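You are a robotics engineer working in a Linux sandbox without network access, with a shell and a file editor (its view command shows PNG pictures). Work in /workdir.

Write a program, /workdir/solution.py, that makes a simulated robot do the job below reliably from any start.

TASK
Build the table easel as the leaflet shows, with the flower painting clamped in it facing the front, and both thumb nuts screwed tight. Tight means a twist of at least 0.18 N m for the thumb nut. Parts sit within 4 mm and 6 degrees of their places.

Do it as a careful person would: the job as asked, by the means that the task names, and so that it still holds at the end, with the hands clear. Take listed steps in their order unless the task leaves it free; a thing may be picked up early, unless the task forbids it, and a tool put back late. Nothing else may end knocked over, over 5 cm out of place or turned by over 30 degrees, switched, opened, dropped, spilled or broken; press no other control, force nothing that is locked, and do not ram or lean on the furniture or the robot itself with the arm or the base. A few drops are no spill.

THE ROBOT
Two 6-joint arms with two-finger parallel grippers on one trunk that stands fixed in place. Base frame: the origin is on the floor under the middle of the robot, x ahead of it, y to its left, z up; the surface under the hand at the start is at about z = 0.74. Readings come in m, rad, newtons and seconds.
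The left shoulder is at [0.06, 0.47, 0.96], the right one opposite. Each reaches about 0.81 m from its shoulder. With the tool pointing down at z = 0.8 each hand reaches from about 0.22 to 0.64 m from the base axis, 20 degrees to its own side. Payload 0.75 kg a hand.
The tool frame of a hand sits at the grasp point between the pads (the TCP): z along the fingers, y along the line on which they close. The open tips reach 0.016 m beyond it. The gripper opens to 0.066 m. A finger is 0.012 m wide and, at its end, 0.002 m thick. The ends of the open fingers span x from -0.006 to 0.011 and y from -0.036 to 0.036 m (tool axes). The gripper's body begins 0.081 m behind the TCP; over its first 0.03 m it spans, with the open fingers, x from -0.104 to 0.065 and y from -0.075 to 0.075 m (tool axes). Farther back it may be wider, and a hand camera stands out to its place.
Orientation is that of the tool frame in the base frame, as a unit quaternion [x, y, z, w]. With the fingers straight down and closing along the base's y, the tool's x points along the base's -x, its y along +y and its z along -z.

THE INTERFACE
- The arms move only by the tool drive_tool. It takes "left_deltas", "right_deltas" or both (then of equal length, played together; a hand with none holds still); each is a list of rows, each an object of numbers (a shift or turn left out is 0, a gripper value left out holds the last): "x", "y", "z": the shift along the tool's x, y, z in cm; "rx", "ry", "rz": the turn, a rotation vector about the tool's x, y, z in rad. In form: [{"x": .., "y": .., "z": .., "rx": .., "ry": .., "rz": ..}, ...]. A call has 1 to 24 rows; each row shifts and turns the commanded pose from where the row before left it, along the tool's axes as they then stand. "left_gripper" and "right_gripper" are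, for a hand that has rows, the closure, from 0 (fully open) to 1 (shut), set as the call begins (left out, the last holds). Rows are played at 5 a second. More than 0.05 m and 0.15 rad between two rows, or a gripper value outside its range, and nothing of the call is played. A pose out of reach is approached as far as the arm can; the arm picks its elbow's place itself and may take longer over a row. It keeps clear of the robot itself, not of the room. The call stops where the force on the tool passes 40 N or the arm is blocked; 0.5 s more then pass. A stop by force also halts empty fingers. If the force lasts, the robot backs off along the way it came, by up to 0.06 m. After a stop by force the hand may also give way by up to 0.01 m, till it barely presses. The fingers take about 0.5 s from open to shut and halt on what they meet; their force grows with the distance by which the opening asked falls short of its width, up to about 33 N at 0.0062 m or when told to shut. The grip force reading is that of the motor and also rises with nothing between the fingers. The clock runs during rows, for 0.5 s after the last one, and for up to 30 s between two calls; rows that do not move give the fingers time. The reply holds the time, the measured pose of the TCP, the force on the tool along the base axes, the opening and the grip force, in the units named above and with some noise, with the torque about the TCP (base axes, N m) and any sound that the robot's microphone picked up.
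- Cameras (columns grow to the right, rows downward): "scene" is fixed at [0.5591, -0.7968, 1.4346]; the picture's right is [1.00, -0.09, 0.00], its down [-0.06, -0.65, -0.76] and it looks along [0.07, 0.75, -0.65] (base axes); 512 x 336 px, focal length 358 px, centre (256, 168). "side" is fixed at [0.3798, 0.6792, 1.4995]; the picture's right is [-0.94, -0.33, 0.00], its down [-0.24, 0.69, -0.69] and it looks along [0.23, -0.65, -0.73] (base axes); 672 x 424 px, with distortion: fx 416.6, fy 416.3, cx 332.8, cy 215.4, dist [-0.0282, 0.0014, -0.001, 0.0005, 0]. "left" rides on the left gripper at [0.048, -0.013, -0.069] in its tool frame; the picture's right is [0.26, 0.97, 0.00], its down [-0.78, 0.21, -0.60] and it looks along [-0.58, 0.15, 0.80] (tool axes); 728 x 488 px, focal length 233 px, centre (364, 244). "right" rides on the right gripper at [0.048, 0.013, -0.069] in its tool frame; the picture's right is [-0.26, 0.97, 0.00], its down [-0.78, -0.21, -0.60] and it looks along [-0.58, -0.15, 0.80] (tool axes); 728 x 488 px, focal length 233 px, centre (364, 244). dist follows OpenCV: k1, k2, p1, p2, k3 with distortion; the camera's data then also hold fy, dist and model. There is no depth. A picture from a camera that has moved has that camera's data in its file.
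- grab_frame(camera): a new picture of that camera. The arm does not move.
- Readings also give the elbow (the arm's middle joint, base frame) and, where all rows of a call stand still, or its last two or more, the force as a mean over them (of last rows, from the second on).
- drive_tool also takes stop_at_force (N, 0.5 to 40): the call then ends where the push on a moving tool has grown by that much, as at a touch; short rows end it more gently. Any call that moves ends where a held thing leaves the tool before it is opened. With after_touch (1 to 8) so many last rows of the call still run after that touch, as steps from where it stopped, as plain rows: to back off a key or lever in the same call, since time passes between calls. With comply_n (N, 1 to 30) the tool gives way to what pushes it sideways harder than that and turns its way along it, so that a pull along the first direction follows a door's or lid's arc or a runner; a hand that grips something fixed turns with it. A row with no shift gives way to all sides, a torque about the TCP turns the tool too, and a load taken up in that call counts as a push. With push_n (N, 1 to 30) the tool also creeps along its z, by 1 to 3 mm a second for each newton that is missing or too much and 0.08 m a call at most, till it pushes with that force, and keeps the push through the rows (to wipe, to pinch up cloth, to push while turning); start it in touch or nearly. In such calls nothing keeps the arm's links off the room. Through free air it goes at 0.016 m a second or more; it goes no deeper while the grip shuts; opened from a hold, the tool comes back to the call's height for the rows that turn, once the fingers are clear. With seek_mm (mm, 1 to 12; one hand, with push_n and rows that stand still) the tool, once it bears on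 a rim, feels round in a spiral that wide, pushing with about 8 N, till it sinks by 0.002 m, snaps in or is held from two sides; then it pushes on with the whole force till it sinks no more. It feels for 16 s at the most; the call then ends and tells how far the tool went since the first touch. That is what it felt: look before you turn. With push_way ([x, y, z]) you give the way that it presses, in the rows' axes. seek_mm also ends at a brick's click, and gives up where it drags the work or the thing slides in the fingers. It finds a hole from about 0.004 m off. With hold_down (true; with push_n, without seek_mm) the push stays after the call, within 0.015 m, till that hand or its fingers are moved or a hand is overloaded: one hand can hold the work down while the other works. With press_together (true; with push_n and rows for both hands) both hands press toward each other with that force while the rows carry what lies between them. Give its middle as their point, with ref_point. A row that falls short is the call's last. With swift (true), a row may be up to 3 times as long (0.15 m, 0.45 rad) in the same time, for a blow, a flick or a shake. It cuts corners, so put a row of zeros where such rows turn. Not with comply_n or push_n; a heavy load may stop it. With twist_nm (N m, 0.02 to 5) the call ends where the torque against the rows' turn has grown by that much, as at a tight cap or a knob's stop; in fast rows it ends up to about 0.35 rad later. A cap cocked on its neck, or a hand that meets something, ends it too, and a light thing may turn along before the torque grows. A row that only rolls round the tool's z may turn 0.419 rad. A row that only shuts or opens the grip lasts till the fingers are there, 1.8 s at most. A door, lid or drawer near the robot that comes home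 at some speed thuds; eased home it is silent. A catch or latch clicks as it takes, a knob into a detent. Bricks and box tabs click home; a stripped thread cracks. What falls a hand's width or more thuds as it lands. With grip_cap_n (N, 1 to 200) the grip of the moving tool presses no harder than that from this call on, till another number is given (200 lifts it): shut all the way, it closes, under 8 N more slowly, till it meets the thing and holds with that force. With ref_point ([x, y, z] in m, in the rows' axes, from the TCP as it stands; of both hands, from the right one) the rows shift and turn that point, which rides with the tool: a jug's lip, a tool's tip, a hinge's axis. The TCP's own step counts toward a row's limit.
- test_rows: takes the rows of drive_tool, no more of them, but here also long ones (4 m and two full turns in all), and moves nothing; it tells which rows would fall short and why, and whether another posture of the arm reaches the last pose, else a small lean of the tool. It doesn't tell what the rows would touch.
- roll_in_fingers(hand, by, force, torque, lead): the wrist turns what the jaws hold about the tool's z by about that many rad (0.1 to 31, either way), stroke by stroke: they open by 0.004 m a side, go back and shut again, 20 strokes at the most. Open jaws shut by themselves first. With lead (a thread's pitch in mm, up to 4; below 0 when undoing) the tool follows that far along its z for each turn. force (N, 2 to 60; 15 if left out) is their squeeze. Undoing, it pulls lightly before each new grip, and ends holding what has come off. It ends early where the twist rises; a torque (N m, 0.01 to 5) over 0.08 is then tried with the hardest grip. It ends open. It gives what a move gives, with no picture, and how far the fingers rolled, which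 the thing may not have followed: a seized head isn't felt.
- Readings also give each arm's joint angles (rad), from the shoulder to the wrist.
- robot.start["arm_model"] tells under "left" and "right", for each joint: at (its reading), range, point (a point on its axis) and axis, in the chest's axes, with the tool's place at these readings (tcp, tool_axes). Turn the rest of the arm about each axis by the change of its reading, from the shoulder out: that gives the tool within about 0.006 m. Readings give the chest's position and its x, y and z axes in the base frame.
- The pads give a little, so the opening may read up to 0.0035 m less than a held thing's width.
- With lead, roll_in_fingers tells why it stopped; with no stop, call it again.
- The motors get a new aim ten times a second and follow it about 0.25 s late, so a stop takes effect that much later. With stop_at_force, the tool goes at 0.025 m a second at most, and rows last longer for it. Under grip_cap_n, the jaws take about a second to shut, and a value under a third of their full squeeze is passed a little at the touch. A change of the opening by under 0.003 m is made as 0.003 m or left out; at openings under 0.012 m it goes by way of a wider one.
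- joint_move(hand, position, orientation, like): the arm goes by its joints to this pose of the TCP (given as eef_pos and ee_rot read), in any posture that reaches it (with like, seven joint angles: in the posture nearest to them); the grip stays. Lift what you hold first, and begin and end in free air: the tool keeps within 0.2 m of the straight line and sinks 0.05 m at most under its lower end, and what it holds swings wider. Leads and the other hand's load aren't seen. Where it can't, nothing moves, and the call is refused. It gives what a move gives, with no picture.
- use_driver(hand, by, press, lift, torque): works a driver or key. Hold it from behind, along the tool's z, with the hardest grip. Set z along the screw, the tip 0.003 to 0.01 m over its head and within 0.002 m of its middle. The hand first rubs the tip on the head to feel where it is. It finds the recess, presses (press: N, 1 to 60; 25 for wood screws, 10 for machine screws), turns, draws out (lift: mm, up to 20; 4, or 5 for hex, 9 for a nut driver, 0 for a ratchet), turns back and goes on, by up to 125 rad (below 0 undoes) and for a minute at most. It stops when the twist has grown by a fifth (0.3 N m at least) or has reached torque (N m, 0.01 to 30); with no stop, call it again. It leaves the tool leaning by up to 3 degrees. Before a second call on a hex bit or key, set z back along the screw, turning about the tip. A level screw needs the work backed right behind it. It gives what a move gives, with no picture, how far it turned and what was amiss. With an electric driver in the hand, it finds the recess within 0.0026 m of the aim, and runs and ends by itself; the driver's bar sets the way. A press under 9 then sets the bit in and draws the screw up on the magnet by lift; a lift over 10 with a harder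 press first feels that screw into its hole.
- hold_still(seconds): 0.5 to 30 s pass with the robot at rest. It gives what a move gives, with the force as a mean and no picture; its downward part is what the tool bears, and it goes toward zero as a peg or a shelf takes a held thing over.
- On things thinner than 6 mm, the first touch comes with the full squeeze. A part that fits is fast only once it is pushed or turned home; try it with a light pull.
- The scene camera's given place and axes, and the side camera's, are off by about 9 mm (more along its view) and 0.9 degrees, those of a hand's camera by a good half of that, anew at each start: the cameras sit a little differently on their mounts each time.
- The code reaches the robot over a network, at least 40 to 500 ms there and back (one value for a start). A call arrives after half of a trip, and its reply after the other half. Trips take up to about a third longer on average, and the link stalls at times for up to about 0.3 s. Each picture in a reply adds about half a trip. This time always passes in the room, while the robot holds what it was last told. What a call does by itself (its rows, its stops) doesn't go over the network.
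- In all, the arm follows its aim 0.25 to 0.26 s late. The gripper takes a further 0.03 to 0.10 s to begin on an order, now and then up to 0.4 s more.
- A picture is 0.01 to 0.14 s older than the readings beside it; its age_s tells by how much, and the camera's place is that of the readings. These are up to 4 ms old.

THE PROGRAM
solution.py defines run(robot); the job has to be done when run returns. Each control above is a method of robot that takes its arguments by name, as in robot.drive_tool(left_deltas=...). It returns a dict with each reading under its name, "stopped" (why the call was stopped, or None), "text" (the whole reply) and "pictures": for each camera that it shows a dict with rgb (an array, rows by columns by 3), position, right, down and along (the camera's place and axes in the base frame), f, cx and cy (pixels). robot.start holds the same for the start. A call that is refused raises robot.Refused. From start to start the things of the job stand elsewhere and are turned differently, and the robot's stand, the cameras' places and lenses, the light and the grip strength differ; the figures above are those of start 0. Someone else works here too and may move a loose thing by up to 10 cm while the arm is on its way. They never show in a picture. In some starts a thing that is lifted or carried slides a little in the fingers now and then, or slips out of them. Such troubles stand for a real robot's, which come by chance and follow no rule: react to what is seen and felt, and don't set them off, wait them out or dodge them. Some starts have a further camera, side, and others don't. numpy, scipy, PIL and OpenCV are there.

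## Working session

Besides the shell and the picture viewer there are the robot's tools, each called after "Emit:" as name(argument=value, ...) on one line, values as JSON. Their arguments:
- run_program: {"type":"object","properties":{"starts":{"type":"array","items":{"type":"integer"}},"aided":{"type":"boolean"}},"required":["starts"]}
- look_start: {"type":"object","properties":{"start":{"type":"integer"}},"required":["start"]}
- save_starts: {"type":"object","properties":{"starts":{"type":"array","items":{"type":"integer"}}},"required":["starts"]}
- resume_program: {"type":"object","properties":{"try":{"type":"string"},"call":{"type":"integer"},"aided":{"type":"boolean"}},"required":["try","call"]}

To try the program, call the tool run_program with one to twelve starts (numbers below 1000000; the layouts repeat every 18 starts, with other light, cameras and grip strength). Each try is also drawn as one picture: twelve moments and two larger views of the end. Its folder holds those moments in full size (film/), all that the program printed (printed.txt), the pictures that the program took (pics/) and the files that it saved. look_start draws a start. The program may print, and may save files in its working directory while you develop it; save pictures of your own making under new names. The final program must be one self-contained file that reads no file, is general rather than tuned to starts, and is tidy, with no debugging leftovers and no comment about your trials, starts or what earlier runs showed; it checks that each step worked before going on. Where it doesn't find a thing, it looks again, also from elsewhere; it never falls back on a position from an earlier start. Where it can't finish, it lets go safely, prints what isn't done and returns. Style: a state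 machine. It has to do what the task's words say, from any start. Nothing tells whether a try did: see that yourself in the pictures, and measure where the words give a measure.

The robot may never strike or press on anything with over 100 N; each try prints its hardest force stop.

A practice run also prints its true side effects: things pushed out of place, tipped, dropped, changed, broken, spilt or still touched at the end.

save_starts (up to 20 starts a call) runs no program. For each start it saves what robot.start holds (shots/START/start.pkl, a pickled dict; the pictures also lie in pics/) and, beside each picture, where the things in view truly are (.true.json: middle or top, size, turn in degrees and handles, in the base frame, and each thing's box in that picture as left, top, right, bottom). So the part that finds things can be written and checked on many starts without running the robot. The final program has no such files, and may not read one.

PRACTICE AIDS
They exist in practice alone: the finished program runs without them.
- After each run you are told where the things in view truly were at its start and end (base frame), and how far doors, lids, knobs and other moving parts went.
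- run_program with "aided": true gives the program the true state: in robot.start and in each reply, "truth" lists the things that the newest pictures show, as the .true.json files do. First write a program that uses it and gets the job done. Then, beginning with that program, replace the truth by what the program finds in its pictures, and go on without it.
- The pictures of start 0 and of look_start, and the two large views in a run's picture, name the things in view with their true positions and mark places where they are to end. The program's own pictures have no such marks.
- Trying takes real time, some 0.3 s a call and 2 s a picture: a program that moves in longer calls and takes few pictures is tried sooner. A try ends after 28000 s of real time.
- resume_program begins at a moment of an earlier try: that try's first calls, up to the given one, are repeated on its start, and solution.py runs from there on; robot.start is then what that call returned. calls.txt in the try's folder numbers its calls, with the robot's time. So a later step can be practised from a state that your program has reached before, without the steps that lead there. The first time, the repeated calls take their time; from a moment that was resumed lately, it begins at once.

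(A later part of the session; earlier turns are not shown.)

```bash
cd /workdir && cat src/e_arm.py src/f_parts.py
```

```text
# ---------------------------------------------------------------- the arms

class Trouble(Exception):
    """A step did not work; the text says what was seen."""


def finger_shape(side):
    tip = [(x, y, 15.95) for x in (-1.23, 8.54) for y in (-0.08, 1.8)]
    wedge = tip + [(-17.8, 4.5, -30), (-17.8, 14, -30), (17.7, 3.6, -30), (17.7, 21.9, -30)]
    root = [(x, y, z) for z, xs, ys in ((-22, (-15, 17), (2.5, 21)), (-36, (-21, 31), (3, 27)),
                                        (-58, (-27, 37), (3, 29)), (-76, (-20, 28), (0, 28))) for x in xs for y in ys]
    return Shape([Solid(np.array(wedge) * [1, side, 1], BLACK), Solid(np.array(root) * [1, side, 1], BLACK, False)])


def balls(*groups):
    """Rows of (x, y, z, radius) in metres from groups of (xs, ys, zs, radius) in mm."""
    return np.array([(x, y, z, r) for xs, ys, zs, r in groups for x in xs for y in ys for z in zs]) * MM


FINGERS = {side: finger_shape(side) for side in (-1, 1)}
HOUSING = Shape([Solid([(a, b, c) for a in x for b in y for c in z], BLACK, False) for x, y, z in (
    ((-20, 27), (-75, 75), (-100, -76)), ((-36, 25), (-30, 30), (-230, -100)), ((-106, -20), (-22, 22), (-130, -88)),
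    ((27, 65), (-26, 26), (-88, -70)))])
FINGER_BALLS = balls(((-0.5, 3.7, 8), (1.2,), (14.6,), 1.4), ((-2, 3.5, 8.5), (2.8,), (9,), 2.3),
                     ((-3.5, 3, 8.5), (4.7,), (1,), 3.4), ((-6, 2, 9), (7,), (-8,), 4.8),
                     ((-8, 1, 10), (9.5,), (-19,), 6.4), ((-11, 2, 15), (13,), (-31,), 9),
                     ((-13, 5, 23), (15,), (-46,), 12), ((-13, 5, 22), (15,), (-64,), 13))
HOUSING_BALLS = balls(((-7, 14), (-62, -37, -12, 12, 37, 62), (-88,), 15), ((-8,), (-15, 15), (-117,), 28),
                      ((-86, -60), (-6, 6), (-109,), 24), ((36, 54), (-15, 15), (-79,), 13),
                      ((-14, 21), (-69, 69), (-94, -82), 7), ((0,), (0,), (-160, -200), 42))
FURNITURE = [Body('the robot', Shape([box((-300, 205), (-650, 650), (0, 840))]), np.eye(4))]
JERK = np.array([0.07, 0.09, 0.11, 0.13, 0.12, 0.14]) * DEG
SUBSETS = [np.flatnonzero([n >> j & 1 for j in range(6)]) for n in range(1, 64)]
PADS = np.array([3.65, 0, 11]) * MM  # where the finger tips bear, in the tool's frame
FULL_OPENING, NO_CAP = 66 * MM, 200
SWING = 12 * DEG  # by which a held part may turn between the finger tips
WAIST_STIFFNESS = 60  # N m per rad


class Lead:
    """How far the aim must lead the joints so that they move, learnt on the way by a Kalman filter.

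    The state is the skew between the commanded and the read frame, the sag under weight, the play, and a local rest.
    """

    SKEW, SAG, PLAY, LOCAL = slice(0, 6), slice(6, 12), slice(12, 18), slice(18, 24)

    def __init__(self, chain, q):
        self.chain = chain
        play = np.array([0.26, 0.64, 0.38, 0.14, 0.13, 0.28])
        self.x = np.r_[np.zeros(6), 0, 1.3, 1.2, 5, 3, 0, play, np.zeros(6)] * DEG
        self.doubt = np.diag(np.r_[np.zeros(6), 0, 0.3, 0.5, 1.5, 2, 0, 0.04 + 0.1 * play, np.zeros(6)] * DEG) ** 2
        self.restart(q)
        self.learn(q, np.zeros(6), -self.joints(q, 0), np.full(6, True), 0.6 * self.x[self.PLAY])

    def restart(self, q):
        """The aim has been set anew to about where the tool is."""
        self.centre, self.x[self.SKEW] = pose(self.chain.tool(q)[:3, 3]), 0
        self.doubt[self.SKEW] = self.doubt[:, self.SKEW] = 0
        self.doubt[self.SKEW, self.SKEW] = np.diag(np.repeat([7, 1], 3) * UNITS) ** 2

    def levers(self, q):
        elbow, wrist, _ = self.chain.joints(q)
        middles = (wrist + self.chain.tool(q)[:3, 3]) / 2, (elbow + wrist) / 2, (self.chain.shoulder + elbow) / 2
        masses = [1, 1, 1, 1, 1, 1], [0, 0.7, 0.7, 0, 0, 0], [0, 0.8, 0, 0, 0, 0]
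        return sum(self.chain.jacobian(q, middle)[2] * mass for middle, mass in zip(middles, masses))

    def joints(self, q, way):
        return self.levers(q) * self.x[self.SAG] + way * self.x[self.PLAY] + self.x[self.LOCAL]

    def aim(self, q, way):
        return nudged(self.centre, self.x[self.SKEW]) @ inv(self.centre) @ self.chain.tool(q + self.joints(q, way))

    def age(self, travel):
        keep = np.ones(24)
        keep[self.LOCAL] = np.exp(-travel / 0.6)
        noise = np.r_[np.repeat([0.1, 0.01], 3) * UNITS, np.zeros(12),
                      np.sqrt(0.04 ** 2 + 0.15 ** 2 * (1 - keep[self.LOCAL] ** 2)) * DEG]
        self.x, self.doubt = self.x * keep, self.doubt * np.outer(keep, keep) + np.diag(noise ** 2)

    def learn(self, q, way, short, which, noise=JERK):
        """Some joints, on their way, stopped short of q."""
        H = np.c_[np.linalg.inv(self.chain.jacobian(q, self.centre[:3, 3])), np.diag(self.levers(q)), np.diag(way),
                  np.eye(6)][which]
        gain = self.doubt @ H.T @ np.linalg.inv(H @ self.doubt @ H.T + np.diag(1.3 * noise[which]) ** 2)
        self.x, self.doubt = self.x + gain @ short[which], self.doubt - gain @ H @ self.doubt


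class Arm:
    """One arm in true joint angles q: the readings plus the offsets that calibration finds."""

    def __init__(self, side, robot, world):
        start = robot.start
        self.side, self.robot, self.world, self.other = side, robot, world, None
        self.chain = Chain(start['arm_model'][side], np.array(start['chest position']))
        self.offset, self.gain = np.zeros(6), np.ones(3)
        self.given_mount = self.mount = inv(self.read_pose(start)) @ camera_pose(start['pictures'][side])
        self.lens = View(start['pictures'][side], np.eye(4), self.gain)
        self.held = self.grip = self.span = None
        out, sight = (unit([1, -k * np.sign(self.chain.shoulder[1]), 0]) for k in (0.25, 1.6))
        parked = pose(self.chain.shoulder + 0.33 * out + 0.08 * Z, np.column_stack([-sight, np.cross(sight, -Z), -Z]))
        self.rest = self.chain.solve(parked)[0]  # hand down and high, with its camera toward the easel
        self.claim = []  # joint angles that this arm is about to pass through
        self.read(start)
        self.aim, self.asked = self.read_pose(start), self.opening
        self.lead = Lead(self.chain, self.reading)

    def read_pose(self, reply):
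        return pose(reply[self.side + '_eef_pos'], Rotation.from_quat(reply[self.side + '_ee_rot']).as_matrix())

    def read(self, reply):
        self.reading = self.chain.solve(self.read_pose(reply))[0]
        self.time, self.opening = reply['time_s'], reply[self.side + '_opening']
        self.force, self.torque = (np.array(reply[self.side + k]) for k in ('_wrist_force', '_wrist_torque'))
        if self.held:
            self.held.T = self.T @ self.grip

    @property
    def q(self):
        return self.reading + self.offset

    @property
    def T(self):
        return self.chain.tool(self.q)

    def hold(self, body):
        self.span = self.span if body is self.held else self.opening
        self.held, self.grip = body, body and inv(self.T) @ body.T

    def gripper(self, T):
        fingers = [Body('finger', FINGERS[s], T @ pose(s * Y * self.opening / 2)) for s in (-1, 1)]
        return fingers + [Body('housing', HOUSING, T)]

    def view(self):
        view = View(self.robot.grab_frame(camera=self.side)['pictures'][self.side], self.T @ self.mount, self.gain)
        view.riders, view.others = self.gripper(inv(self.mount))[:2], self.other.gripper(self.other.T)
        view.reading, view.arm = self.reading, self
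        return view

    # ---- moving

    def send(self, aims, **options):
        """Play poses as rows. Says whether all were played."""
        rows = []
        for T in aims:
            step = inv(self.aim) @ T
            shift, spin = step[:3, 3], rotvec(step[:3, :3])
            count = int(max(norm(shift) / 0.048, norm(spin) / 0.145)) + 1
            for k in range(count):
                row = np.r_[100 * shift @ rot(spin * k / count), spin] / count
                rows.append(dict(zip(('x', 'y', 'z', 'rx', 'ry', 'rz'), map(float, row))))
            self.aim = T
        options[self.side + '_gripper'] = float(np.clip(1 - self.asked / FULL_OPENING, 0, 1))
        for k in range(0, len(rows), 24):
            reply = self.robot.drive_tool(**{self.side + '_deltas': rows[k:k + 24]}, **options)
            self.read(reply)
            self.other.read(reply)
            self.halt = reply['stopped'] or next((key for key in reply if 'out of reach' in key), None)
            if self.halt:
                self.aim = self.read_pose(reply)
                self.lead.restart(self.reading)
            if self.held and self.opening < 0.6 * self.span:
                raise Trouble(f'the {self.held.name} has left the fingers')
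            if self.halt:
                return False
        return True

    def follow(self, path, free=True, ease=True, wait=0, **options):
        """After some rows' wait, go through joint angles, a row each, and end with the aim eased back into the play."""
        path = np.vstack([self.q, path]) - self.offset
        steps = np.diff(path, axis=0)
        ways = np.where(np.abs(steps) > 1e-5, np.sign(steps), 0)
        self.lead.age(np.abs(steps).sum(0).max())
        aims = [self.lead.aim(q, way) for q, way in zip(path[1:], ways)]
        aims += aims[-1:] * min(len(aims), 2) + [self.lead.aim(path[-1], ways[-1] / 2)] * ease
        if not self.send([self.aim] * wait + aims, **options):
            return False
        short, last = path[-1] - self.reading, steps[-2:].sum(0)
        steady = (ways[-1] != 0) & ((last * ways[-1] > 0.3 * DEG) | (len(steps) == 1))
        stuck = (short * ways[-1] > 0.7 * np.abs(last)) * ways[-1] * 0.1 * DEG
        self.lesson = path[-1], ways[-1], np.clip(short + stuck, -1.5 * DEG, 1.5 * DEG), steady
        if free:
            self.lead.learn(*self.lesson)
        return True

    def straight(self, A, B, step=10 * MM, pivot=None):
        """Joint angles along the straight way from pose A to pose B, or None where some are out of reach."""
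        frame = pose(A[:3, 3] if pivot is None else pivot)
        d = gap(B @ inv(A) @ frame, frame)
        count = int(max(norm(d[:3]) / step, norm(d[3:]) * 0.15 / step)) + 1
        path, margin = self.chain.solve(np.array([nudged(frame, d * k / count) @ inv(frame) @ A
                                                  for k in range(count + 1)]))
        fair = margin[1:].min() > min(margin[0], 0) - 0.06 and np.abs(np.diff(path, axis=0)).max() < 1.0
        return path[1:] if fair else None

    def slide(self, goal, step=10 * MM, free=True, pivot=None, **options):
        path = self.straight(self.T, goal, step, pivot)
        if path is None:
            raise Trouble(f'the {self.side} arm cannot reach along a straight way')
        return self.follow(path, free, **options)

    def settle(self, goal, within=(1.0, 1.0), frame=None, tries=6, free=True):
        """Bring the tool to goal, judged at a frame that rides on it, moving only the joints that help."""
        frame = goal if frame is None else frame
        weigh = np.kron(np.eye(2), frame[:3, :3].T) / (np.repeat(within, 6 // len(within)) * UNITS)[:, None]
        for left in range(tries, -1, -1):
            now = self.T @ inv(goal) @ frame
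            error = weigh @ gap(frame, now)
            if norm(error) < 1 or not left:
                return norm(error) < 1
            J, best = weigh @ self.chain.jacobian(self.q, now[:3, 3]), (np.inf, None)
            for joints in SUBSETS:
                A, step = J[:, joints], np.zeros(6)
                step[joints] = np.linalg.solve(A.T @ A + np.eye(len(joints)) * 30, A.T @ error)
                cost = norm(error - J @ step) ** 2 + 0.5 * np.sum((A * JERK[joints]) ** 2)
                if cost < best[0] and np.abs(step[joints]).min() > 0.03 * DEG:
                    best = cost, step
            if best[1] is None or not self.follow([self.q + best[1]], free):
                return False

    def bearing(self, q, force):
        """Joint angles q with the lead that the waist, much the softest joint, needs to bear its share of a force."""
        torque = self.chain.jacobian(q, self.chain.tool(q)[:3, 3])[:3, 0] @ force
        return q + np.eye(6)[0] * torque / WAIST_STIFFNESS

    def set_jaws(self, opening, rows=3, **options):
        self.asked = opening
        return self.send([self.aim] * rows, **options)

    # ---- keeping clear

    def bulk(self, Q, opening=None, load=True, swing=0.0):
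        """Balls that fill the hand, the forearm and the load, which may swing by some angle: centres, radii."""
        half = (self.opening if opening is None else opening) / 2
        parts = [HOUSING_BALLS] + [(FINGER_BALLS + [0, half, 0, 0]) * [1, s, 1, 1] for s in (-1, 1)]
        if self.held and load:
            points = apply(self.grip, self.held.shape.hull)
            parts.append(np.c_[points, 1 * MM + swing * np.linalg.norm(points - PADS, axis=1)])
        parts, T = np.vstack(parts), self.chain.tool(Q)
        elbow, wrist, _ = self.chain.joints(Q)
        forearm = wrist[:, None] + np.linspace(0.15, 1, 7)[:, None] * (elbow - wrist)[:, None]
        hand = parts[:, :3] @ T[:, :3, :3].transpose(0, 2, 1) + T[:, None, :3, 3]
        return np.concatenate([hand, forearm], axis=1), np.r_[parts[:, 3], np.full(7, 38 * MM)]

    def sweep(self):
        """The load at the places that it is about to pass."""
        return [Body('load', self.held.shape, self.chain.tool(q) @ self.grip) for q in self.claim if self.held]

    def clearance(self, Q, opening=None, ignore=(), load=True, other=True, enough=30 * MM, swing=0.0):
        """For each row of joint angles the least distance to anything known, up to enough."""
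        centres, radii = self.bulk(np.atleast_2d(Q), opening, load, swing)
        radii = np.broadcast_to(radii, centres.shape[:2])
        least = np.minimum(centres[..., 2] - radii - TABLE_Z, enough)
        for body in self.world.known() + FURNITURE + self.other.sweep():
            if body is not self.held and body not in ignore:
                local = apply(inv(body.T), centres)
                near = np.maximum(body.shape.low - local, local - body.shape.high).max(-1) - radii < least
                least[near] = np.minimum(least[near], body.shape.distance(local[near]) - radii[near])
        if other:
            theirs, sizes = self.other.bulk(np.array([self.other.q, *self.other.claim]), load=False)
            theirs, sizes = np.vstack(theirs[:, sizes > 4 * MM]), np.tile(sizes[sizes > 4 * MM], len(theirs))
            near = np.maximum(theirs.min(0) - centres, centres - theirs.max(0)).max(-1) < 0.13
            apart = (cdist(centres[near], theirs) - sizes).min(1) - radii[near]
            least[near] = np.minimum(least[near], apart - 10 * MM)
        return least.min(1)

    def between(self, a, b, step):
        """Joint angles from a to b (b included), so close that nothing on the hand moves over step at a time."""
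        count = int(norm((b - a) * [0.6, 0.6, 0.45, 0.25, 0.28, 0.14]) / step) + 1
        return a + np.linspace(0, 1, count + 1)[1:, None] * (b - a)
< truncated lines 273-277 >
...rget[0], -0.3, 1.4, target[3:]] + dice.normal(size=6) * [0.3, 0.2, 0.2, 0.6, 0.4, 0.6]
            return np.clip(q + (high - q) * dice.random(6) ** 0.5 * (dice.random(6) < 0.6), self.chain.low, self.chain.high)
        T = self.chain.tool(q)
        inward = unit((self.chain.shoulder - T[:3, 3]) * [1, 1, 0])
        weights = dice.random(3) ** 2 if attempt > 3 else np.array([1, 0.3 * (attempt // 2), 0.3])
        shift = (0.04 + 0.14 * dice.random()) * unit(weights @ [Z, -T[:3, 2], inward])
        new, margin = self.chain.solve(nudged(T, np.r_[shift, dice.normal(size=3) * min(0.004 * attempt, 0.4)]))
        return new if margin > 0 else q

    def route(self, goal, room=18 * MM, attempts=160):
        """Corners of a way in joint angles that keeps room from everything but near its ends, or None.

        A long load gets more room, as it may droop in the fingers.
        """
        start, dice = self.q, np.random.default_rng(attempts)
        ends = np.array([start, goal])
        swings = {0.0, SWING * ramp(room, 7 * MM, 18 * MM) * bool(self.held)}
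        tight = {swing: self.clearance(ends, enough=room + 1 * MM, swing=swing) - 1 * MM for swing in swings}

        def fair(Q):
            away = cdist(self.chain.tool(Q)[:, :3, 3], self.chain.tool(ends)[:, :3, 3])
            return np.all([self.clearance(Q, enough=room, swing=swing) + 1e-6
                           >= np.minimum((tight[swing] + (0.15 + swing) * away).min(1), room) for swing in swings], axis=0)

        def free(a, b):
            return fair(self.between(a, b, 12 * MM)).all()

        if free(start, goal):
            return [goal]
        trees = [[[start]], [[goal]]]
        for attempt in range(attempts):
            mine, theirs = trees[attempt % 2], trees[1 - attempt % 2]
            way = mine[0 if attempt < 12 else int(len(mine) * dice.random() ** 0.7)]
            Q = self.between(way[-1], self.detour(way[-1], theirs[0][0], attempt, dice), 12 * MM)
            Q = Q[np.cumprod(fair(Q)) > 0]
            if len(Q) > 2:
                mine.append(way + [Q[-1]])
                for rest in sorted(theirs, key=lambda w: norm(w[-1] - Q[-1]))[:3]:
                    if free(Q[-1], rest[-1]):
                        corners = (mine[-1] + rest[::-1])[::1 if attempt % 2 == 0 else -1]
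                        for k in range(len(corners) - 2, 0, -1):
                            if free(corners[k - 1], corners[k + 1]):
                                del corners[k]
                        return corners[1:]
        return None

    def travel(self, goal, corners=None):
        """Go to joint angles by a free way, easing in and out at its corners."""
        corners = corners or self.route(goal) or self.route(goal, 12 * MM, 500) or self.route(goal, 7 * MM, 1000)
        if corners is None:
            raise Trouble(f'the {self.side} arm finds no free way')
        path = []
        for a, b in zip([self.q] + corners, corners):
            count = len(self.between(a, b, (22 if self.held else 32) * MM)) + 2
            speed = np.minimum(np.minimum(np.arange(count) + 1, count - np.arange(count)), 3)
            path.extend(a + (np.cumsum(speed) / speed.sum())[:, None] * (b - a))
        if not self.follow(path):
            raise Trouble(f'the {self.side} arm was stopped on its way: {self.halt}')


# ---------------------------------------------------------------- the kit (mm; x to the back, y to the left, z up)

SPAN = 60  # from the easel's middle to each upright
FOOT = 8.2  # the height of a socket's floor


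def slotted(x, half_length, z, hole, middle=0):
    """A bar along y with a rectangular hole for each upright."""
    near, far = max(x[0], middle - hole[0]), middle + hole[0]
    inner, outer = SPAN - hole[1], SPAN + hole[1]
    sides = [box(part, (-half_length, half_length), z) for part in ((x[0], near), (far, x[1])) if part[0] < part[1]]
    return sides + [box((near, far), y, z) for y in ((-half_length, -outer), (-inner, inner), (outer, half_length))]


BASE = Shape([box((-75, 65), (-100, 100), (0, 21))] + slotted((-20, 20), 100, (21, 51), (7.15, 11.15)))
UPRIGHT = Shape([stack([(0, 5.04, 9.04), (3, 6.84, 10.84), (225.3, 6.84, 10.84), (232, 3.44, 7.34)]),
                 rod([(232, 2.8), (253.5, 2.8), (255, 1.6)], STEEL),
                 rod([(-6.86, 2.9), (6.86, 2.9)], HOLE, (0, 67), axis=0)])
PIN = Shape([rod([(0, 1.5), (2.5, 2.6), (18, 2.6)], STEEL), rod([(18, 6.5), (32.4, 6.5), (34, 5.3)], RED)], 0.5 * MM)
LEDGE = Shape(slotted((-33, 18), 105, (0, 14), (7.45, 11.45)) + slotted((-6, 18), 105, (14, 26), (7.45, 11.45))
              + [box((-33, -24.5), (-105, 105), (14, 26))])
PAINTING = Shape([box((-7.5, 7.5), (-85, 85), (0, 120), WHITE)])
CLAMP = Shape(slotted((-33, 18), 83, (6, 18), (7.4, 11.4)) + slotted((-5.8, 18), 83, (0, 6), (7.4, 11.4))
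              + [box((-33, -28.2), (-83, 83), (0, 6))])
RAIL = Shape([box((-11, 11), (-83, 83), (0, 14))]
             + [rod([(-0.02, 3.3), (14.02, 3.3)], HOLE, (0, s * SPAN)) for s in (-1, 1)])
NUT = Shape([rod([(0, 12.7), (1.5, 14.3), (14.3, 14.3), (17, 11.7)], KNOB, sides=32)], 0.5 * MM)
UPRIGHT_BOARD = Shape([box((-100, 100), (-140, 140), (0, 8), BOARD), box((-85, -45), (25, 135), (8, 28))]
                      + [box((-15, 95), (y - 5, y + 5), (8, 16)) for y in (-70, 90)])
RAIL_BOARD = Shape([box((-122, 122), (-115, 115), (0, 8), BOARD)]
                   + [box((x - 4, x + 4), (y - 8, y + 8), (8, 26)) for x in (92.5, 117.5) for y in (-60, 60)])
IN_HOLDER = pose(np.array([105, 0, 8]) * MM)  # the painting on the rail board

PLAY = {UPRIGHT: (0.2, 0.2, 0.2, 0.3, 0.3, 0.5), PIN: (0.5, 0.5, 1, 1.5, 1.5, 0.5), LEDGE: (0.3, 0.3, 0.7, 0.5, 1.5, 0.3),
        PAINTING: (1, 2, 0.7, 0.5, 1, 0.5), CLAMP: (0.25, 0.25, 1, 0.5, 1.5, 0.3), RAIL: (0.25, 0.25, 0.3, 0.3, 1, 0.3),
        NUT: (0.5, 0.5, 0.7, 1, 1, 0.5)}  # of each built part in its place, in mm and degrees
FLAT, ON_FRONT, ON_SIDE, OVERTURNED = np.eye(4), turn(Y, np.pi / 2), turn(X, np.pi / 2), turn(Y, np.pi)


def spins(count):
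    return [turn(Z, 2 * np.pi * k / count) for k in range(count)]


def grips(points, closing, width, middle=0, axis=1):
    """Places for the fingers; one is the poorer the farther it lies from the middle of the part's long axis."""
    return [(point, closing, width, abs(point[axis] - middle) / 60) for point in points]


class Fit:
    """How a part goes home, in mm.

    Short of home by way it is clear of everything, at mouth it must be within gate of its line, and once it is depth
    farther in it is guided. The hand's aim may lead it by push. It cannot be pushed farther than to seat,
    and may be let go once it is near that.
    """

    def __init__(self, way, mouth, depth, gate, push, seat=0, near=2.5):
        self.way, self.mouth, self.depth, self.gate, self.push = np.array([way, mouth, depth, gate, push]) * MM
        self.seat, self.near = seat * MM, near * MM


class Part(Body):
    """A thing of the job: what it looks like, how it can lie, where it can be held and which turns leave it alike.

    Once built it sits on a side of the easel, still out from home, and twisted by one of those turns.
    A loose part may be sure (just seen from nearby), lodged (stuck on its way home) or lost (last is where it was).
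    """

    def __init__(self, name, shape, material, rests, grips=(), alike=spins(1), fit=None):
        super().__init__(name, shape)
        self.material, self.rests, self.grips, self.alike = material, rests, grips, np.array(alike)
        self.leans = (0,) if len(alike) > 2 else (0, -4, 4, -8, 8, -12, 12, -16, 16)
        self.halves = 1 if shape in (RAIL, PAINTING) else 2
        self.fit, self.built, self.side, self.out, self.twist = fit, False, 0, 0.0, np.eye(4)
        self.play = PLAY.get(shape)
        self.sure, self.lodged, self.last, self.origin, self.hunches, self.seen = False, False, None, None, [], -np.inf

    def lose(self):
        self.last = self.last if self.T is None else self.middle()
        self.T, self.built, self.sure, self.lodged = None, False, False, False

    def radius(self):
        return norm(self.shape.high - self.shape.low) / 2


class World:
    def __init__(self):
        self.base = Part('base', BASE, WOOD, [FLAT], grips([(0, y, 38) for y in (-84, -35, 0, 35, 84)], X, 40))
        self.boards = [Part('upright board', UPRIGHT_BOARD, BOARD, [FLAT]),
                       Part('rail board', RAIL_BOARD, BOARD, [FLAT])]
        holds = [hold for closing, width in ((Y, 22), (X, 14))
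                 for hold in grips([(0, 0, z) for z in (110, 130, 150, 170)], closing, width, 120, 2)]
        self.uprights = [Part('upright', UPRIGHT, WOOD, [ON_FRONT, ON_SIDE], holds, spins(2), Fit(43, 43, 5, 1.2, 12))
                         for _ in range(2)]
        self.pins = [Part('stop pin', PIN, RED, [ON_FRONT, FLAT, OVERTURNED], grips([(0, 0, 27)], Y, 13), spins(36),
                          Fit(18, 18, 3, 1.0, 3, near=8)) for _ in range(2)]
        holds = grips([(-7.5, y, 14) for y in (-92, -84, 0, 84, 92)], X, 51)
        self.ledge = Part('ledge', LEDGE, WOOD, [FLAT], holds, fit=Fit(182.5, 159.5, 8, 2.5, 8))
        holds = grips([(0, y, 105) for y in (0, 25, -25, 38, -38, 80, -80)], X, 15)
        self.painting = Part('painting', PAINTING, WHITE, [FLAT], holds, fit=Fit(12, 12, 4, 2.0, 5))
        holds = grips([(-7.5, y, 11) for y in range(-75, 76, 15)], X, 51)
        self.clamp = Part('clamp', CLAMP, WOOD, [FLAT], holds, fit=Fit(54.5, 31.5, 8, 2.5, 8))
        holds = grips([(0, y, 10) for y in range(-75, 76, 15)], X, 22)
        self.rail = Part('head rail', RAIL, WOOD, [FLAT], holds, spins(2), Fit(23, 23, 4, 1.3, 6))
        self.nuts = [Part('thumb nut', NUT, KNOB, [FLAT, OVERTURNED, ON_FRONT], grips([(0, 0, 11)], Y, 28.4), spins(36),
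                          Fit(9, 9, 1, 1.0, 3, seat=6.2)) for _ in range(2)]
        self.parts = [self.base, self.painting, self.boards[0], self.ledge, self.clamp, *self.uprights, self.rail,
                      self.boards[1], *self.pins, *self.nuts]
        self.home = None  # the base's pose at the start

    def worktop(self):
        """Corners of the part of the table that the kit takes up."""
        return np.vstack([apply(self.home, BASE.corners)] + [b.corners() for b in self.boards if b.T is not None])

    def easel(self):
        return [self.base] + [p for p in self.parts if p.built]

    def rebuild(self):
        """Put the built parts where the base's pose says."""
        for part in sorted(self.easel()[1:], key=lambda p: p not in self.uprights):
            part.T = None if self.base.T is None else self.place(part, part.side, part.out) @ part.twist

    def easel_slacks(self, doubt, unsure=None):
        """The easel may shift on the table, its frame may lean in the sockets, and each part has play in its place."""
        base, easel, lean = self.base, self.easel(), np.eye(4)
        flat = pose([*base.T[:2, 3], TABLE_Z], about(2, heading(base.T[:3, 0])))
        slacks = [Slack(easel, (2 * doubt, 2 * doubt, 1.5, 0.3, 0.3, doubt), anchor=flat)]
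        if self.ledge.built:
            frame = self.between_uprights(20)
            lean = frame @ inv(base.T @ pose(Z * (FOOT + 20) * MM))
            slacks.append(Slack(easel[1:], (0.2, 0.2, 0.2, 0.6, 0.6, 0.5), frame, inv(lean) @ easel[1].T))
        for part in easel[1:]:
            play = (1.5, 1.5, 5, 2, 2, 2) if part is unsure else part.play
            if part in self.uprights and self.clamp.built:
                play = (0.1, 0.1, 0.2, 0.05, 0.15, 0.5)
            home = self.place(part, part.side, part.out) @ part.twist
            slacks.append(Slack([part], play, part.T @ inv(part.twist), lean @ home if part in self.uprights else home))
        return slacks

    def known(self):
        return [p for p in self.parts if p.T is not None]

    def overlaps(self, part):
        """Whether the part's middle lies within another thing."""
        return any(p.shape.distance(apply(inv(p.T), [part.middle()]))[0] < -1 * MM
                   for p in self.known() if p is not part)

    def room(self, part, T):
        """The least distance from a part at pose T to the loose things."""
        return min((min(p.shape.distance(apply(inv(p.T) @ T, part.shape.hull)).min(),
                        part.shape.distance(apply(inv(T) @ p.T, p.shape.hull)).min())
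                    for p in self.known() if p is not part and not p.built), default=1.0)

    def floor(self, points, but):
        """The height of what lies under some points."""
        above = points.mean(0) + 10 * Z
        below = [p for p in self.known() if p is not but and p.T[2, 3] < TABLE_Z + 0.04]
        return max(TABLE_Z, above[2] - cast(below, above, unit(points - above))[0].min())

    def lay(self, part, xy, R):
        """Set a part's pose to rest, turned by R, with its middle over xy."""
        part.T = pose(R=R)
        part.T = shifted(part.T, np.r_[xy, 0] - part.middle())
        long = np.linalg.svd(part.shape.corners - part.shape.corners.mean(0))[2][0]
        line = part.middle() + np.linspace(-0.4, 0.4, 41)[:, None] * (R @ long) * np.ptp(part.shape.corners @ long)
        floor = TABLE_Z if part is self.base or part in self.boards else self.floor(line, part)
        part.T = shifted(part.T, Z * (floor - part.corners()[:, 2].min()))

    def between_uprights(self, height):
        """The frame midway between the uprights, so many mm above their feet."""
        a, b = sorted((apply(u.T, Z * height * MM) for u in self.uprights), key=lambda p: p @ self.base.T[:3, 1])
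        y = unit(b - a)
        x = unit(np.cross(y, sum(u.T[:3, 2] for u in self.uprights)))
        return pose((a + b) / 2, np.column_stack([x, y, np.cross(x, y)]))

    def upright_at(self, side):
        """The pose of the built upright on one side (1 left, -1 right), with its x to the back."""
        T = max((u.T for u in self.uprights if u.built), key=lambda T: side * T[:3, 3] @ self.base.T[:3, 1])
        return T @ turn(Z, np.pi * (T[:3, 0] @ self.base.T[:3, 0] < 0))

    def place(self, part, side, out=0.0):
        """A part's pose when it is still out (in m) short of home on its way in."""
        if part in self.uprights:
            return self.base.T @ pose(np.array([0, side * SPAN, FOOT]) * MM + Z * out)
        if part in self.pins:
            return self.upright_at(side) @ pose(np.array([11, 0, 67]) * MM - X * out, about(1, -np.pi / 2))
        if part in self.nuts:
            return self.upright_at(side) @ pose(Z * (246 * MM + out))
        if part is self.painting:
            high = out / MM  # it comes from the front, and its foot slides down the uprights into the channel
            back, tilt = 0.5 * ramp(high, 3, 9) - 2 * max(high - 19, 0) - 14.4, 0.7 + 1.8 * ramp(high, 0, 8)
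            return self.between_uprights(86.6 + high) @ pose(X * back * MM, about(1, -tilt * DEG))
        return self.between_uprights({self.ledge: 72.5, self.clamp: 200.5, self.rail: 232}[part] + out / MM)
```

```bash
cd /workdir && (timeout 3000 python dev/s17.py 0 0 1 2 3 4 5 6 7 8 > /tmp/s17a.txt 2>&1 &) ; (timeout 3000 python dev/s17.py 0 9 10 11 12 13 14 15 16 17 > /tmp/s17b.txt 2>&1 &) ; cat dev/s17.py; cat src/g_search.py
```

```text
"""Whole-job planning on ideal worlds with the base at a chosen x."""
exec(open('/workdir/dev/off.py').read()); exec(open('/workdir/dev/ideal.py').read().replace('Eyes(','Job('))
log=lambda *a:0
extra=float(sys.argv[1])
for K in map(int,sys.argv[2:]):
    J=ideal(K); W=J.world; W.home=W.base.T; t=time.process_time()
    g=J.stand(); g=shifted(g,-X*extra*MM); c=pose((BASE.low+BASE.high)/2); row=[K,(g@c)[:2,3].round(3)*1000,mm(inv(W.home@c)@g@c)[5].round(),'room%.0f'%(W.room(W.base,g)/MM)]; W.base.T=g
    for parts,J.side in J.steps:
        cost,best,part=min(((*J.direct_plan(p),p) for p in parts if not p.built),key=lambda p:p[0])
        s='%s:%s%.1f'%(part.name[-3:],best[0].side[0] if best else '-',cost)+('L' if best and best[1].lean else '')
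        if cost>6: s+='/%.1f(%.1f)'%(J.stopover_plan(part)[0],J.stopovers(part)[1].min())
        row.append(s); part.built,part.side=True,J.side; part.out=part.fit.seat; part.T=W.place(part,J.side,part.out)
    for nut in W.nuts:
        st,arm=J.best_stroke(nut); row.append('%s%d'%(arm.side[0],len(st)))
    for pin in W.pins:
        c,arm,poke=J.best_poke(pin); row.append('p%.1f%s'%(c,arm and arm.side[0]))
    print(*row,'%ds'%(time.process_time()-t),flush=True)


# ---------------------------------------------------------------- finding things

CELL = 2.5 * MM
AREA = np.stack(np.meshgrid(np.arange(0.25, 0.85, CELL), np.arange(-0.65, 0.65, CELL), indexing='ij'), axis=-1)


def likeness(colours, material):
    """From 0 to 1: how much each colour looks like a material."""
    r, g, b = np.moveaxis(colours + 1, -1, 0)
    light, warm, red = (r + g + b) / 3, (r - b) / (r + b), (r - g) / (r + g)
    grey = ramp(np.abs(warm), 0.15, 0.08) * ramp(np.abs(red), 0.12, 0.06)
    brown = ramp(warm, 0.08, 0.16) * ramp(red, 0.3, 0.24) * ramp(red, 0.0, 0.04)
    if material == WOOD:
        return brown * ramp(light, 62, 85)
    if material == BOARD:
        return brown * (0.6 + 0.4 * ramp(light, 110, 80))
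    if material == RED:
        return ramp(red, 0.25, 0.38)
    if material == KNOB:
        return grey * ramp(light, 110, 78)
    return ramp(warm, 0.2, 0.13) * ramp(light, 125, 150)


def cover(view, solids, grow=3):
    """A mask of the pixels that (pose, solid) pairs take up."""
    mask = np.zeros(view.rgb.shape[:2], np.uint8)
    for T, solid in solids:
        pixels, depth = view.project(apply(T, solid.corners))
        if depth.min() > 0:
            cv2.fillConvexPoly(mask, cv2.convexHull(np.clip(pixels, -2e4, 2e4).round().astype(np.int32)), 1)
    return cv2.dilate(mask, np.ones((grow, grow), np.uint8)) > 0


def visible(view, points, bodies, slack=1 * MM):
    """Which points are in a view with no body or gripper in front of them."""
    pixels, depth = view.project(points)
    sight = points - view.T[:3, 3]
    far = cast(bodies + view.grippers(), view.T[:3, 3], unit(sight))[0]
    return (depth > 0.03) & view.inside(pixels, 8) & (far > np.linalg.norm(sight, axis=1) - slack)


def plan_view(views, material, z, bodies):
    """Over the table at height z: above 0 where the views agree on a material, as far as no known body hides it."""
    total, count = np.zeros(AREA.shape[:2]), np.zeros(AREA.shape[:2])
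    for view in views:
        free = ~cover(view, [(b.T, s) for b in bodies + view.grippers() for s in b.shape.solids
                             if material == BOARD or s.material != BOARD])
        vote = free * (2.3 * likeness(view.colours(), material) - 1.3)
        pixels, depth = view.project(np.dstack([AREA, np.full(AREA.shape[:2], z)]))
        weight = view.inside(pixels) * (depth > 0.03) / (0.02 + depth ** 2)
        seen = sample(np.dstack([vote, 0.15 + 0.85 * free]).astype(np.float32), pixels)
        total, count = total + weight * seen[..., 0], count + weight * seen[..., 1]
    return np.clip(total / (count + 1), -1, 1).astype(np.float32)


def footprint(half, yaw, rim):
    """For the cells about a turned rectangle's middle, how far each lies beyond its sides."""
    steps = np.arange(-int(norm(half + rim) / CELL), int(norm(half + rim) / CELL) + 1) * CELL
    return np.abs(np.stack(np.meshgrid(steps, steps, indexing='ij'), axis=-1) @ about(2, yaw)[:2, :2]) - half


def around(points, margin):
    """A mask of the table's cells within a margin of some points' hull."""
    a = np.arange(12) * np.pi / 6
    walls = ConvexHull(np.vstack(np.atleast_2d(points)[:, None, :2] + margin * np.c_[np.cos(a), np.sin(a)])).equations
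    return (AREA @ walls[:, :2].T + walls[:, 2]).max(-1) < 0


def guesses(part, rest, views, world, area):
    """Groups of poses (xy, turn) in which the part's footprint fills a patch of its colour, the likeliest first."""
    own = np.vstack([apply(rest, s.corners) for s in part.shape.solids if s.material == part.material])
    lowest, half = apply(rest, part.shape.corners)[:, 2].min(), np.ptp(own, axis=0)[:2] / 2
    offset = (apply(rest, (part.shape.low + part.shape.high) / 2) - (own.min(0) + own.max(0)) / 2)[:2]
    height = 6 * MM + max((own[:, 2].min() + 2 * own[:, 2].max()) / 3, own[:, 2].max() - 10 * MM) - lowest
    heights = [8 * MM] if part.material == BOARD else [height, height / 2] if height > 60 * MM else [height]
    others = [p for p in world.known() if p is not part]
    plan = np.min([plan_view(views, part.material, TABLE_Z + h, others) for h in heights], axis=0)
    rim = np.clip(0.6 * half.min(), 5 * MM, 12 * MM)
    yaws = np.arange(0, np.pi, 4 * DEG) if half.max() > 20 * MM else [0]
    scores = []
    for yaw in yaws:
        out = footprint(half, yaw, rim)
        inside, ring = out.max(-1) <= 0, (out.max(-1) > CELL) & (out.max(-1) < rim + CELL)
        ends = ring & (out[..., half.argmax()] > CELL)
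        full, beyond = (cv2.filter2D(plan, -1, kernel.astype(np.float32), borderType=cv2.BORDER_CONSTANT) for kernel in
                        (inside / inside.sum(), 0.5 * ring / ring.sum() + 0.15 * ends / max(ends.sum(), 1)))
        scores.append(np.where(full > 0.05, full - beyond, -1))
    score, which = np.where(area, np.max(scores, axis=0), -1), np.argmax(scores, axis=0)
    upright_round = len(yaws) == 1 and abs(rest[2, 2]) > 0.9
    turns = [0] if upright_round else np.arange(8) * np.pi / 4 if len(yaws) == 1 else np.arange(part.halves) * np.pi
    places = []
    for _ in range(3 if len(turns) > 2 else 8):
        cell = np.unravel_index(score.argmax(), score.shape)
        if score[cell] < 0.25:
            break
        places.append([(AREA[cell] + about(2, yaw)[:2, :2] @ offset, about(2, yaw) @ rest[:3, :3])
                       for yaw in yaws[which[cell]] + np.array(turns)])
        score[np.linalg.norm(AREA - AREA[cell], axis=-1) < max(25 * MM, 0.3 * half.max())] = -1
    return places


def jitter(views, exact=0):
    """The slack that the arms' readings leave to the cameras; the first few views are taken as exact."""
    return [Slack([view], (0.6, 0.12)) for view in views[exact:]]


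def refit(part, views, world, sigma, wide=False, exact=0):
    """Fit one part, within sigma along and about the room's axes. Gives the share of its edges that was found."""
    poses, bodies = [v.T for v in views], world.known()
    if wide:
        hunt(views, Slack([part], sigma, pose(part.middle())), bodies)
    share, points = fit(views, [part], [Slack([part], sigma, pose(part.middle()))] + jitter(views, exact), bodies)[part]
    for view, T in zip(views, poses):
        view.T = T
    return share


def filled(part, views, world):
    """How much the part's faces, where they should show, have its colour."""
    values = []
    for view in views:
        own = np.vstack([s.corners for s in part.shape.solids if s.material == part.material])
        mix = np.random.default_rng(0).dirichlet(np.full(len(own), 1.5 / len(own)), 150)
        pixels, depth = view.project(apply(part.T, mix @ own * 0.85 + own.mean(0) * 0.15))
        pixels, bodies = pixels[view.inside(pixels) & (depth > 0.02)], world.known() + view.grippers()
        _, _, material, which = cast(bodies, view.T[:3, 3], view.rays(pixels))
        pixels = pixels[(which == bodies.index(part)) & (material == part.material)].round().astype(int)
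        values.extend(likeness(view.rgb[pixels[:, 1], pixels[:, 0]] * view.gain, part.material))
    return np.sum(values) / (len(values) + 3)


def confirm(part, view, world, sigma):
    """Fit a part near where it is believed to be, and say from 0 to 1 how sure it is to be there.

    Where its edges do not show but its colour does, it is left as it was.
    """
    before = part.T
    results = [(0.5 * ramp(filled(part, [view], world), 0.1, 0.35) * (part.material == KNOB), before)]
    for wide in (False, True):
        if max(r[0] for r in results) < 0.8:
            part.T = before
            share = refit(part, [view], world, sigma, wide, 1) * min(1, 0.6 + filled(part, [view], world))
            results.append(((share - 0.05 * wide) * (norm(gap(part.T, before)[:3]) < 12 * MM), part.T))
    log('  confirm', [round(float(r[0]), 2) for r in results])  # dev
    match, part.T = max(results, key=lambda r: r[0])
    return match


def spilt(part, views, world):
    """From 0 to 1: how far the patch of colour that the part lies in reaches beyond it and its like."""
    values = []
    for view in views:
        own = cover(view, [(part.T, s) for s in part.shape.solids], 1)
        known = cover(view, [(b.T, s) for b in world.known() for s in b.shape.solids if s.material == part.material], 7)
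        patches = cv2.connectedComponents((likeness(view.colours(), part.material) > 0.5).astype(np.uint8))[1]
        beyond = np.isin(patches, patches[own & (patches > 0)]) & ~known
        values.append(min(beyond.sum() / (own.sum() + 1), 1))
    return np.mean(values)


def bored(upright, height, views, world):
    """How much darker the upright's faces are so many mm above its foot than just beside that, from 0 to 1."""
    values = []
    for view in views:
        face = 7.1 * np.sign(apply(inv(upright.T), view.T[:3, 3])[0])
        points = apply(upright.T, np.array([(face, 0, height + z) for z in (-11, 11, *range(-4, 5))]) * MM)
        if visible(view, points, world.known()).all():
            light = sample(view.image, view.project(points)[0][None])[0, :, 0]
            values.append(1 - light[2:].min() / (light[:2].min() + 1))
    return max(values, default=0.0)


def judge(part, views, world, sigma=(5, 5, 3, 3, 3, 4)):
    """Fit a part that is about in place in the nearest views. Gives from 0 to 1 how well it then matches them."""
    close = list(islice((v for v in sorted(views, key=lambda v: norm(v.T[:3, 3] - part.middle()))
                         if shown(v, part, world) > 0.5), 3))
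    if not close:
        return 0.0
    share = refit(part, close, world, sigma, wide=True) * min(1, 0.3 + filled(part, close, world))
    if part.material == RED and share > 0.3:
        share *= 1 - 0.7 * spilt(part, close, world)
    if part in world.uprights:
        share *= 0.5 + 0.5 * ramp(bored(part, 67, close, world) - bored(part, 232 - 67, close, world), -0.3, 0.3)
    return 0.0 if part not in world.boards and world.overlaps(part) else share


def search(part, views, world, area, hint=None, least=0.45):
    """Look for a part in some views and set its pose, None if it is not there. Says whether it was found."""
    results = [(0.0, 0.0, None)]

    def weigh(odd, *sigma):
        results.append((judge(part, views, world, *sigma) - odd, odd, part.T))
        results.sort(key=lambda r: -r[0])

    if hint is not None:
        part.T = hint
        weigh(-0.35 if part in world.boards else -0.05, (3, 3, 2, 2, 2, 2))
    for rest in part.rests:
        part.T = None
        for group in guesses(part, rest, views, world, area) if results[0][0] < 0.8 else ():
            for xy, R in group if results[0][0] < 0.88 else ():
                world.lay(part, xy, R)
                weigh(0.15 * (part in world.nuts and rest is not part.rests[0]))
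    for worth, odd, part.T in results[:2] if results[0][0] < 0.88 else ():
        if part.T is not None and part not in world.boards:
            weigh(odd + 0.05, (4, 4, 3, 12, 12, 4))
    part.worth = results[0][0]  # dev
    part.hunches = [T[:3, 3] for worth, _, T in results if worth > 0.25]
    part.T = results[0][2] if results[0][0] > least else None
    return part.T is not None


def blind_spot(views, area, likely):
    """The place in an area of the table, near a likely point, that the views have shown least from nearby."""
    ground = np.dstack([AREA, np.full(area.shape, TABLE_Z + 0.02)])
    count = np.linalg.norm(AREA - likely[:2], axis=-1) / 0.15
    for view in views:
        free = ~cover(view, [(b.T, s) for b in view.grippers() for s in b.shape.solids], 15)
        pixels, depth = view.project(ground)
        good = ramp(depth, 0.35, 0.2) * ramp(unit(view.T[:3, 3] - ground)[..., 2], 0.5, 0.85) * (depth > 0.03)
        count += good * view.inside(pixels, 30) * sample(free.astype(np.uint8), pixels)
    gaps = cv2.GaussianBlur(area * np.exp(-count), (0, 0), 0.03 / CELL) * area
    return ground[np.unravel_index(gaps.argmax(), gaps.shape)]


def painted(painting, face, views, world):
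    """Whether the painting's front (-1) or back (1) bears a picture; None if the views do not show that face."""
    grid, colours = np.mgrid[-60:61:6, 25:100:5].reshape(2, -1).T, np.zeros((0, 3))
    points = apply(painting.T, np.c_[np.full(len(grid), 7.5 * face), grid] * MM)
    for view in views:
        facing = unit(points - view.T[:3, 3]) @ painting.T[:3, 0] * face < -0.25
        pixels = view.project(points[facing & visible(view, points, world.known())])[0].round().astype(int)
        colours = np.vstack([colours, view.rgb[pixels[:, 1], pixels[:, 0]] * view.gain])
    if len(colours) < 100:
        return None
    hues = colours / (colours.mean(1, keepdims=True) + 1)
    log('painted', np.mean(np.linalg.norm(hues - np.median(hues, axis=0), axis=1) > 0.15))  # dev
    return bool(np.mean(np.linalg.norm(hues - np.median(hues, axis=0), axis=1) > 0.15) > 0.04)


def standing_out(pin, view, world):
    """Slide a built pin along its hole to where its head covers most red. Gives how red that is, and how far out."""
    outs, eye = np.arange(-1, 16.1, 0.25) * MM, view.T[:3, 3]
    poses = [world.place(pin, pin.side, out) for out in outs]
    rows, columns = np.nonzero(cover(view, [(T, PIN.solids[1]) for T in poses[::8]], 5))
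    rays = view.rays(np.c_[columns, rows])
    r, g, _ = view.colours()[rows, columns].T + 1
    red = ramp((r - g) / (r + g), 0.3, 0.45)
    behind = cast([b for b in world.known() if b is not pin] + view.grippers(), eye, rays)[0]
    heads = []
    for T in poses:
        far, _, material = PIN.cast(apply(inv(T), eye), rays @ T[:3, :3])
        heads.append((far < behind) & (material == RED))
    best = np.argmax(heads @ (2 * red - 1))
    pin.T = poses[best]
    return heads[best] @ red / (heads[best].sum() + 10), max(outs[best], 0.0)


def shown(view, part, world):
    """The share of a part that is in a view and not hidden by other things."""
    points = apply(part.T, part.shape.hull[::len(part.shape.hull) // 40 + 1])
    return np.mean(visible(view, points, [b for b in world.known() if b is not part], 8 * MM))


# ---------------------------------------------------------------- calibration

def white_balance(views):
    """Gains that turn the table, the commonest dull colour on it, into a middle grey."""
    points = np.c_[AREA[60:200:3, 60:-60:3].reshape(-1, 2)]
    points, colours = np.c_[points, np.full(len(points), TABLE_Z)], []
    for view in views:
        pixels, depth = view.project(points)
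        pixels = pixels[view.inside(pixels) & (depth > 0.05)].round().astype(int)
        colours.extend(view.rgb[pixels[:, 1], pixels[:, 0]].astype(float) + 1)
    colours = np.array(colours)
    colours = colours[colours.mean(1) > 0.55 * np.percentile(colours.mean(1), 75)]
    warm = colours[:, 0] / colours[:, 2]
    return 120 / np.median(colours[warm <= np.percentile(warm, 50)], axis=0)


def fit_mount(arm, views):
    """The camera's pose on the hand and its spread, from the fingers, which stay dark in every picture."""
    view, aloft = copy(views[0]), pose(3 * Z)
    view.__dict__.pop('image', None)
    grey = np.max([v.colours().mean(2) for v in views], axis=0)
    view.rgb, view.gain = np.dstack([np.minimum(grey, 135)] * 3), np.ones(3)
    view.T, view.riders, view.others = aloft @ arm.given_mount, [], []
    fingers = arm.gripper(aloft)[:2]
    slack = Slack(fingers, (6, 0.7), view.T)
    hunt([view], slack, fingers, blurs=(14, 8, 4, 2))
    shares = fit([view], fingers, [slack], fingers, (12, 8, 5, 3, 2))
    if min(share for share, _ in shares.values()) < 0.6:
        raise Trouble(f'the {arm.side} camera does not show its fingers clearly')
    return inv(fingers[0].T @ pose(Y * arm.opening / 2)) @ view.T, slack.spread


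def calibrate(arms, mounts, sightings, base):
    """Joint offsets, camera mounts and the base's pose from sightings (view, camera in the base's frame, spread)."""
    rest = base.T

    def unpack(x):
        for k, arm in enumerate(arms):
            own = x[3 + 12 * k:15 + 12 * k]
            arm.offset, arm.mount = own[:6], mounts[arm][0] @ pose(own[6:9], rot(own[9:]))
        base.T = nudged(rest, np.array([x[0], x[1], 0, 0, 0, x[2]]))

    def weights(spread, floor):
        return np.linalg.inv(np.linalg.cholesky(spread + np.diag(np.repeat(floor, 3) * UNITS) ** 2))

    def errors(x):
        unpack(x)
        out = []
        for k, arm in enumerate(arms):
            out += [arm.offset / (np.array([1.5, 0.5, 0.5, 2.5, 1.5, 1.5]) * DEG),
                    weights(mounts[arm][1], (0.1, 0.02)) @ x[9 + 12 * k:15 + 12 * k]]
        for view, seen, spread in sightings:
            T = view.arm.chain.tool(view.reading + view.arm.offset) @ view.arm.mount
            out.append(weights(spread, (0.5, 0.1)) @ gap(inv(base.T @ seen) @ T, np.eye(4)))
        return np.concatenate(out)

    start = np.r_[np.zeros(3), np.concatenate([np.r_[arm.offset, np.zeros(6)] for arm in arms])]
    result = least_squares(errors, start, loss='soft_l1', f_scale=2, x_scale=0.01)
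    return np.linalg.norm(errors(result.x)[24:].reshape(-1, 6), axis=1)
```

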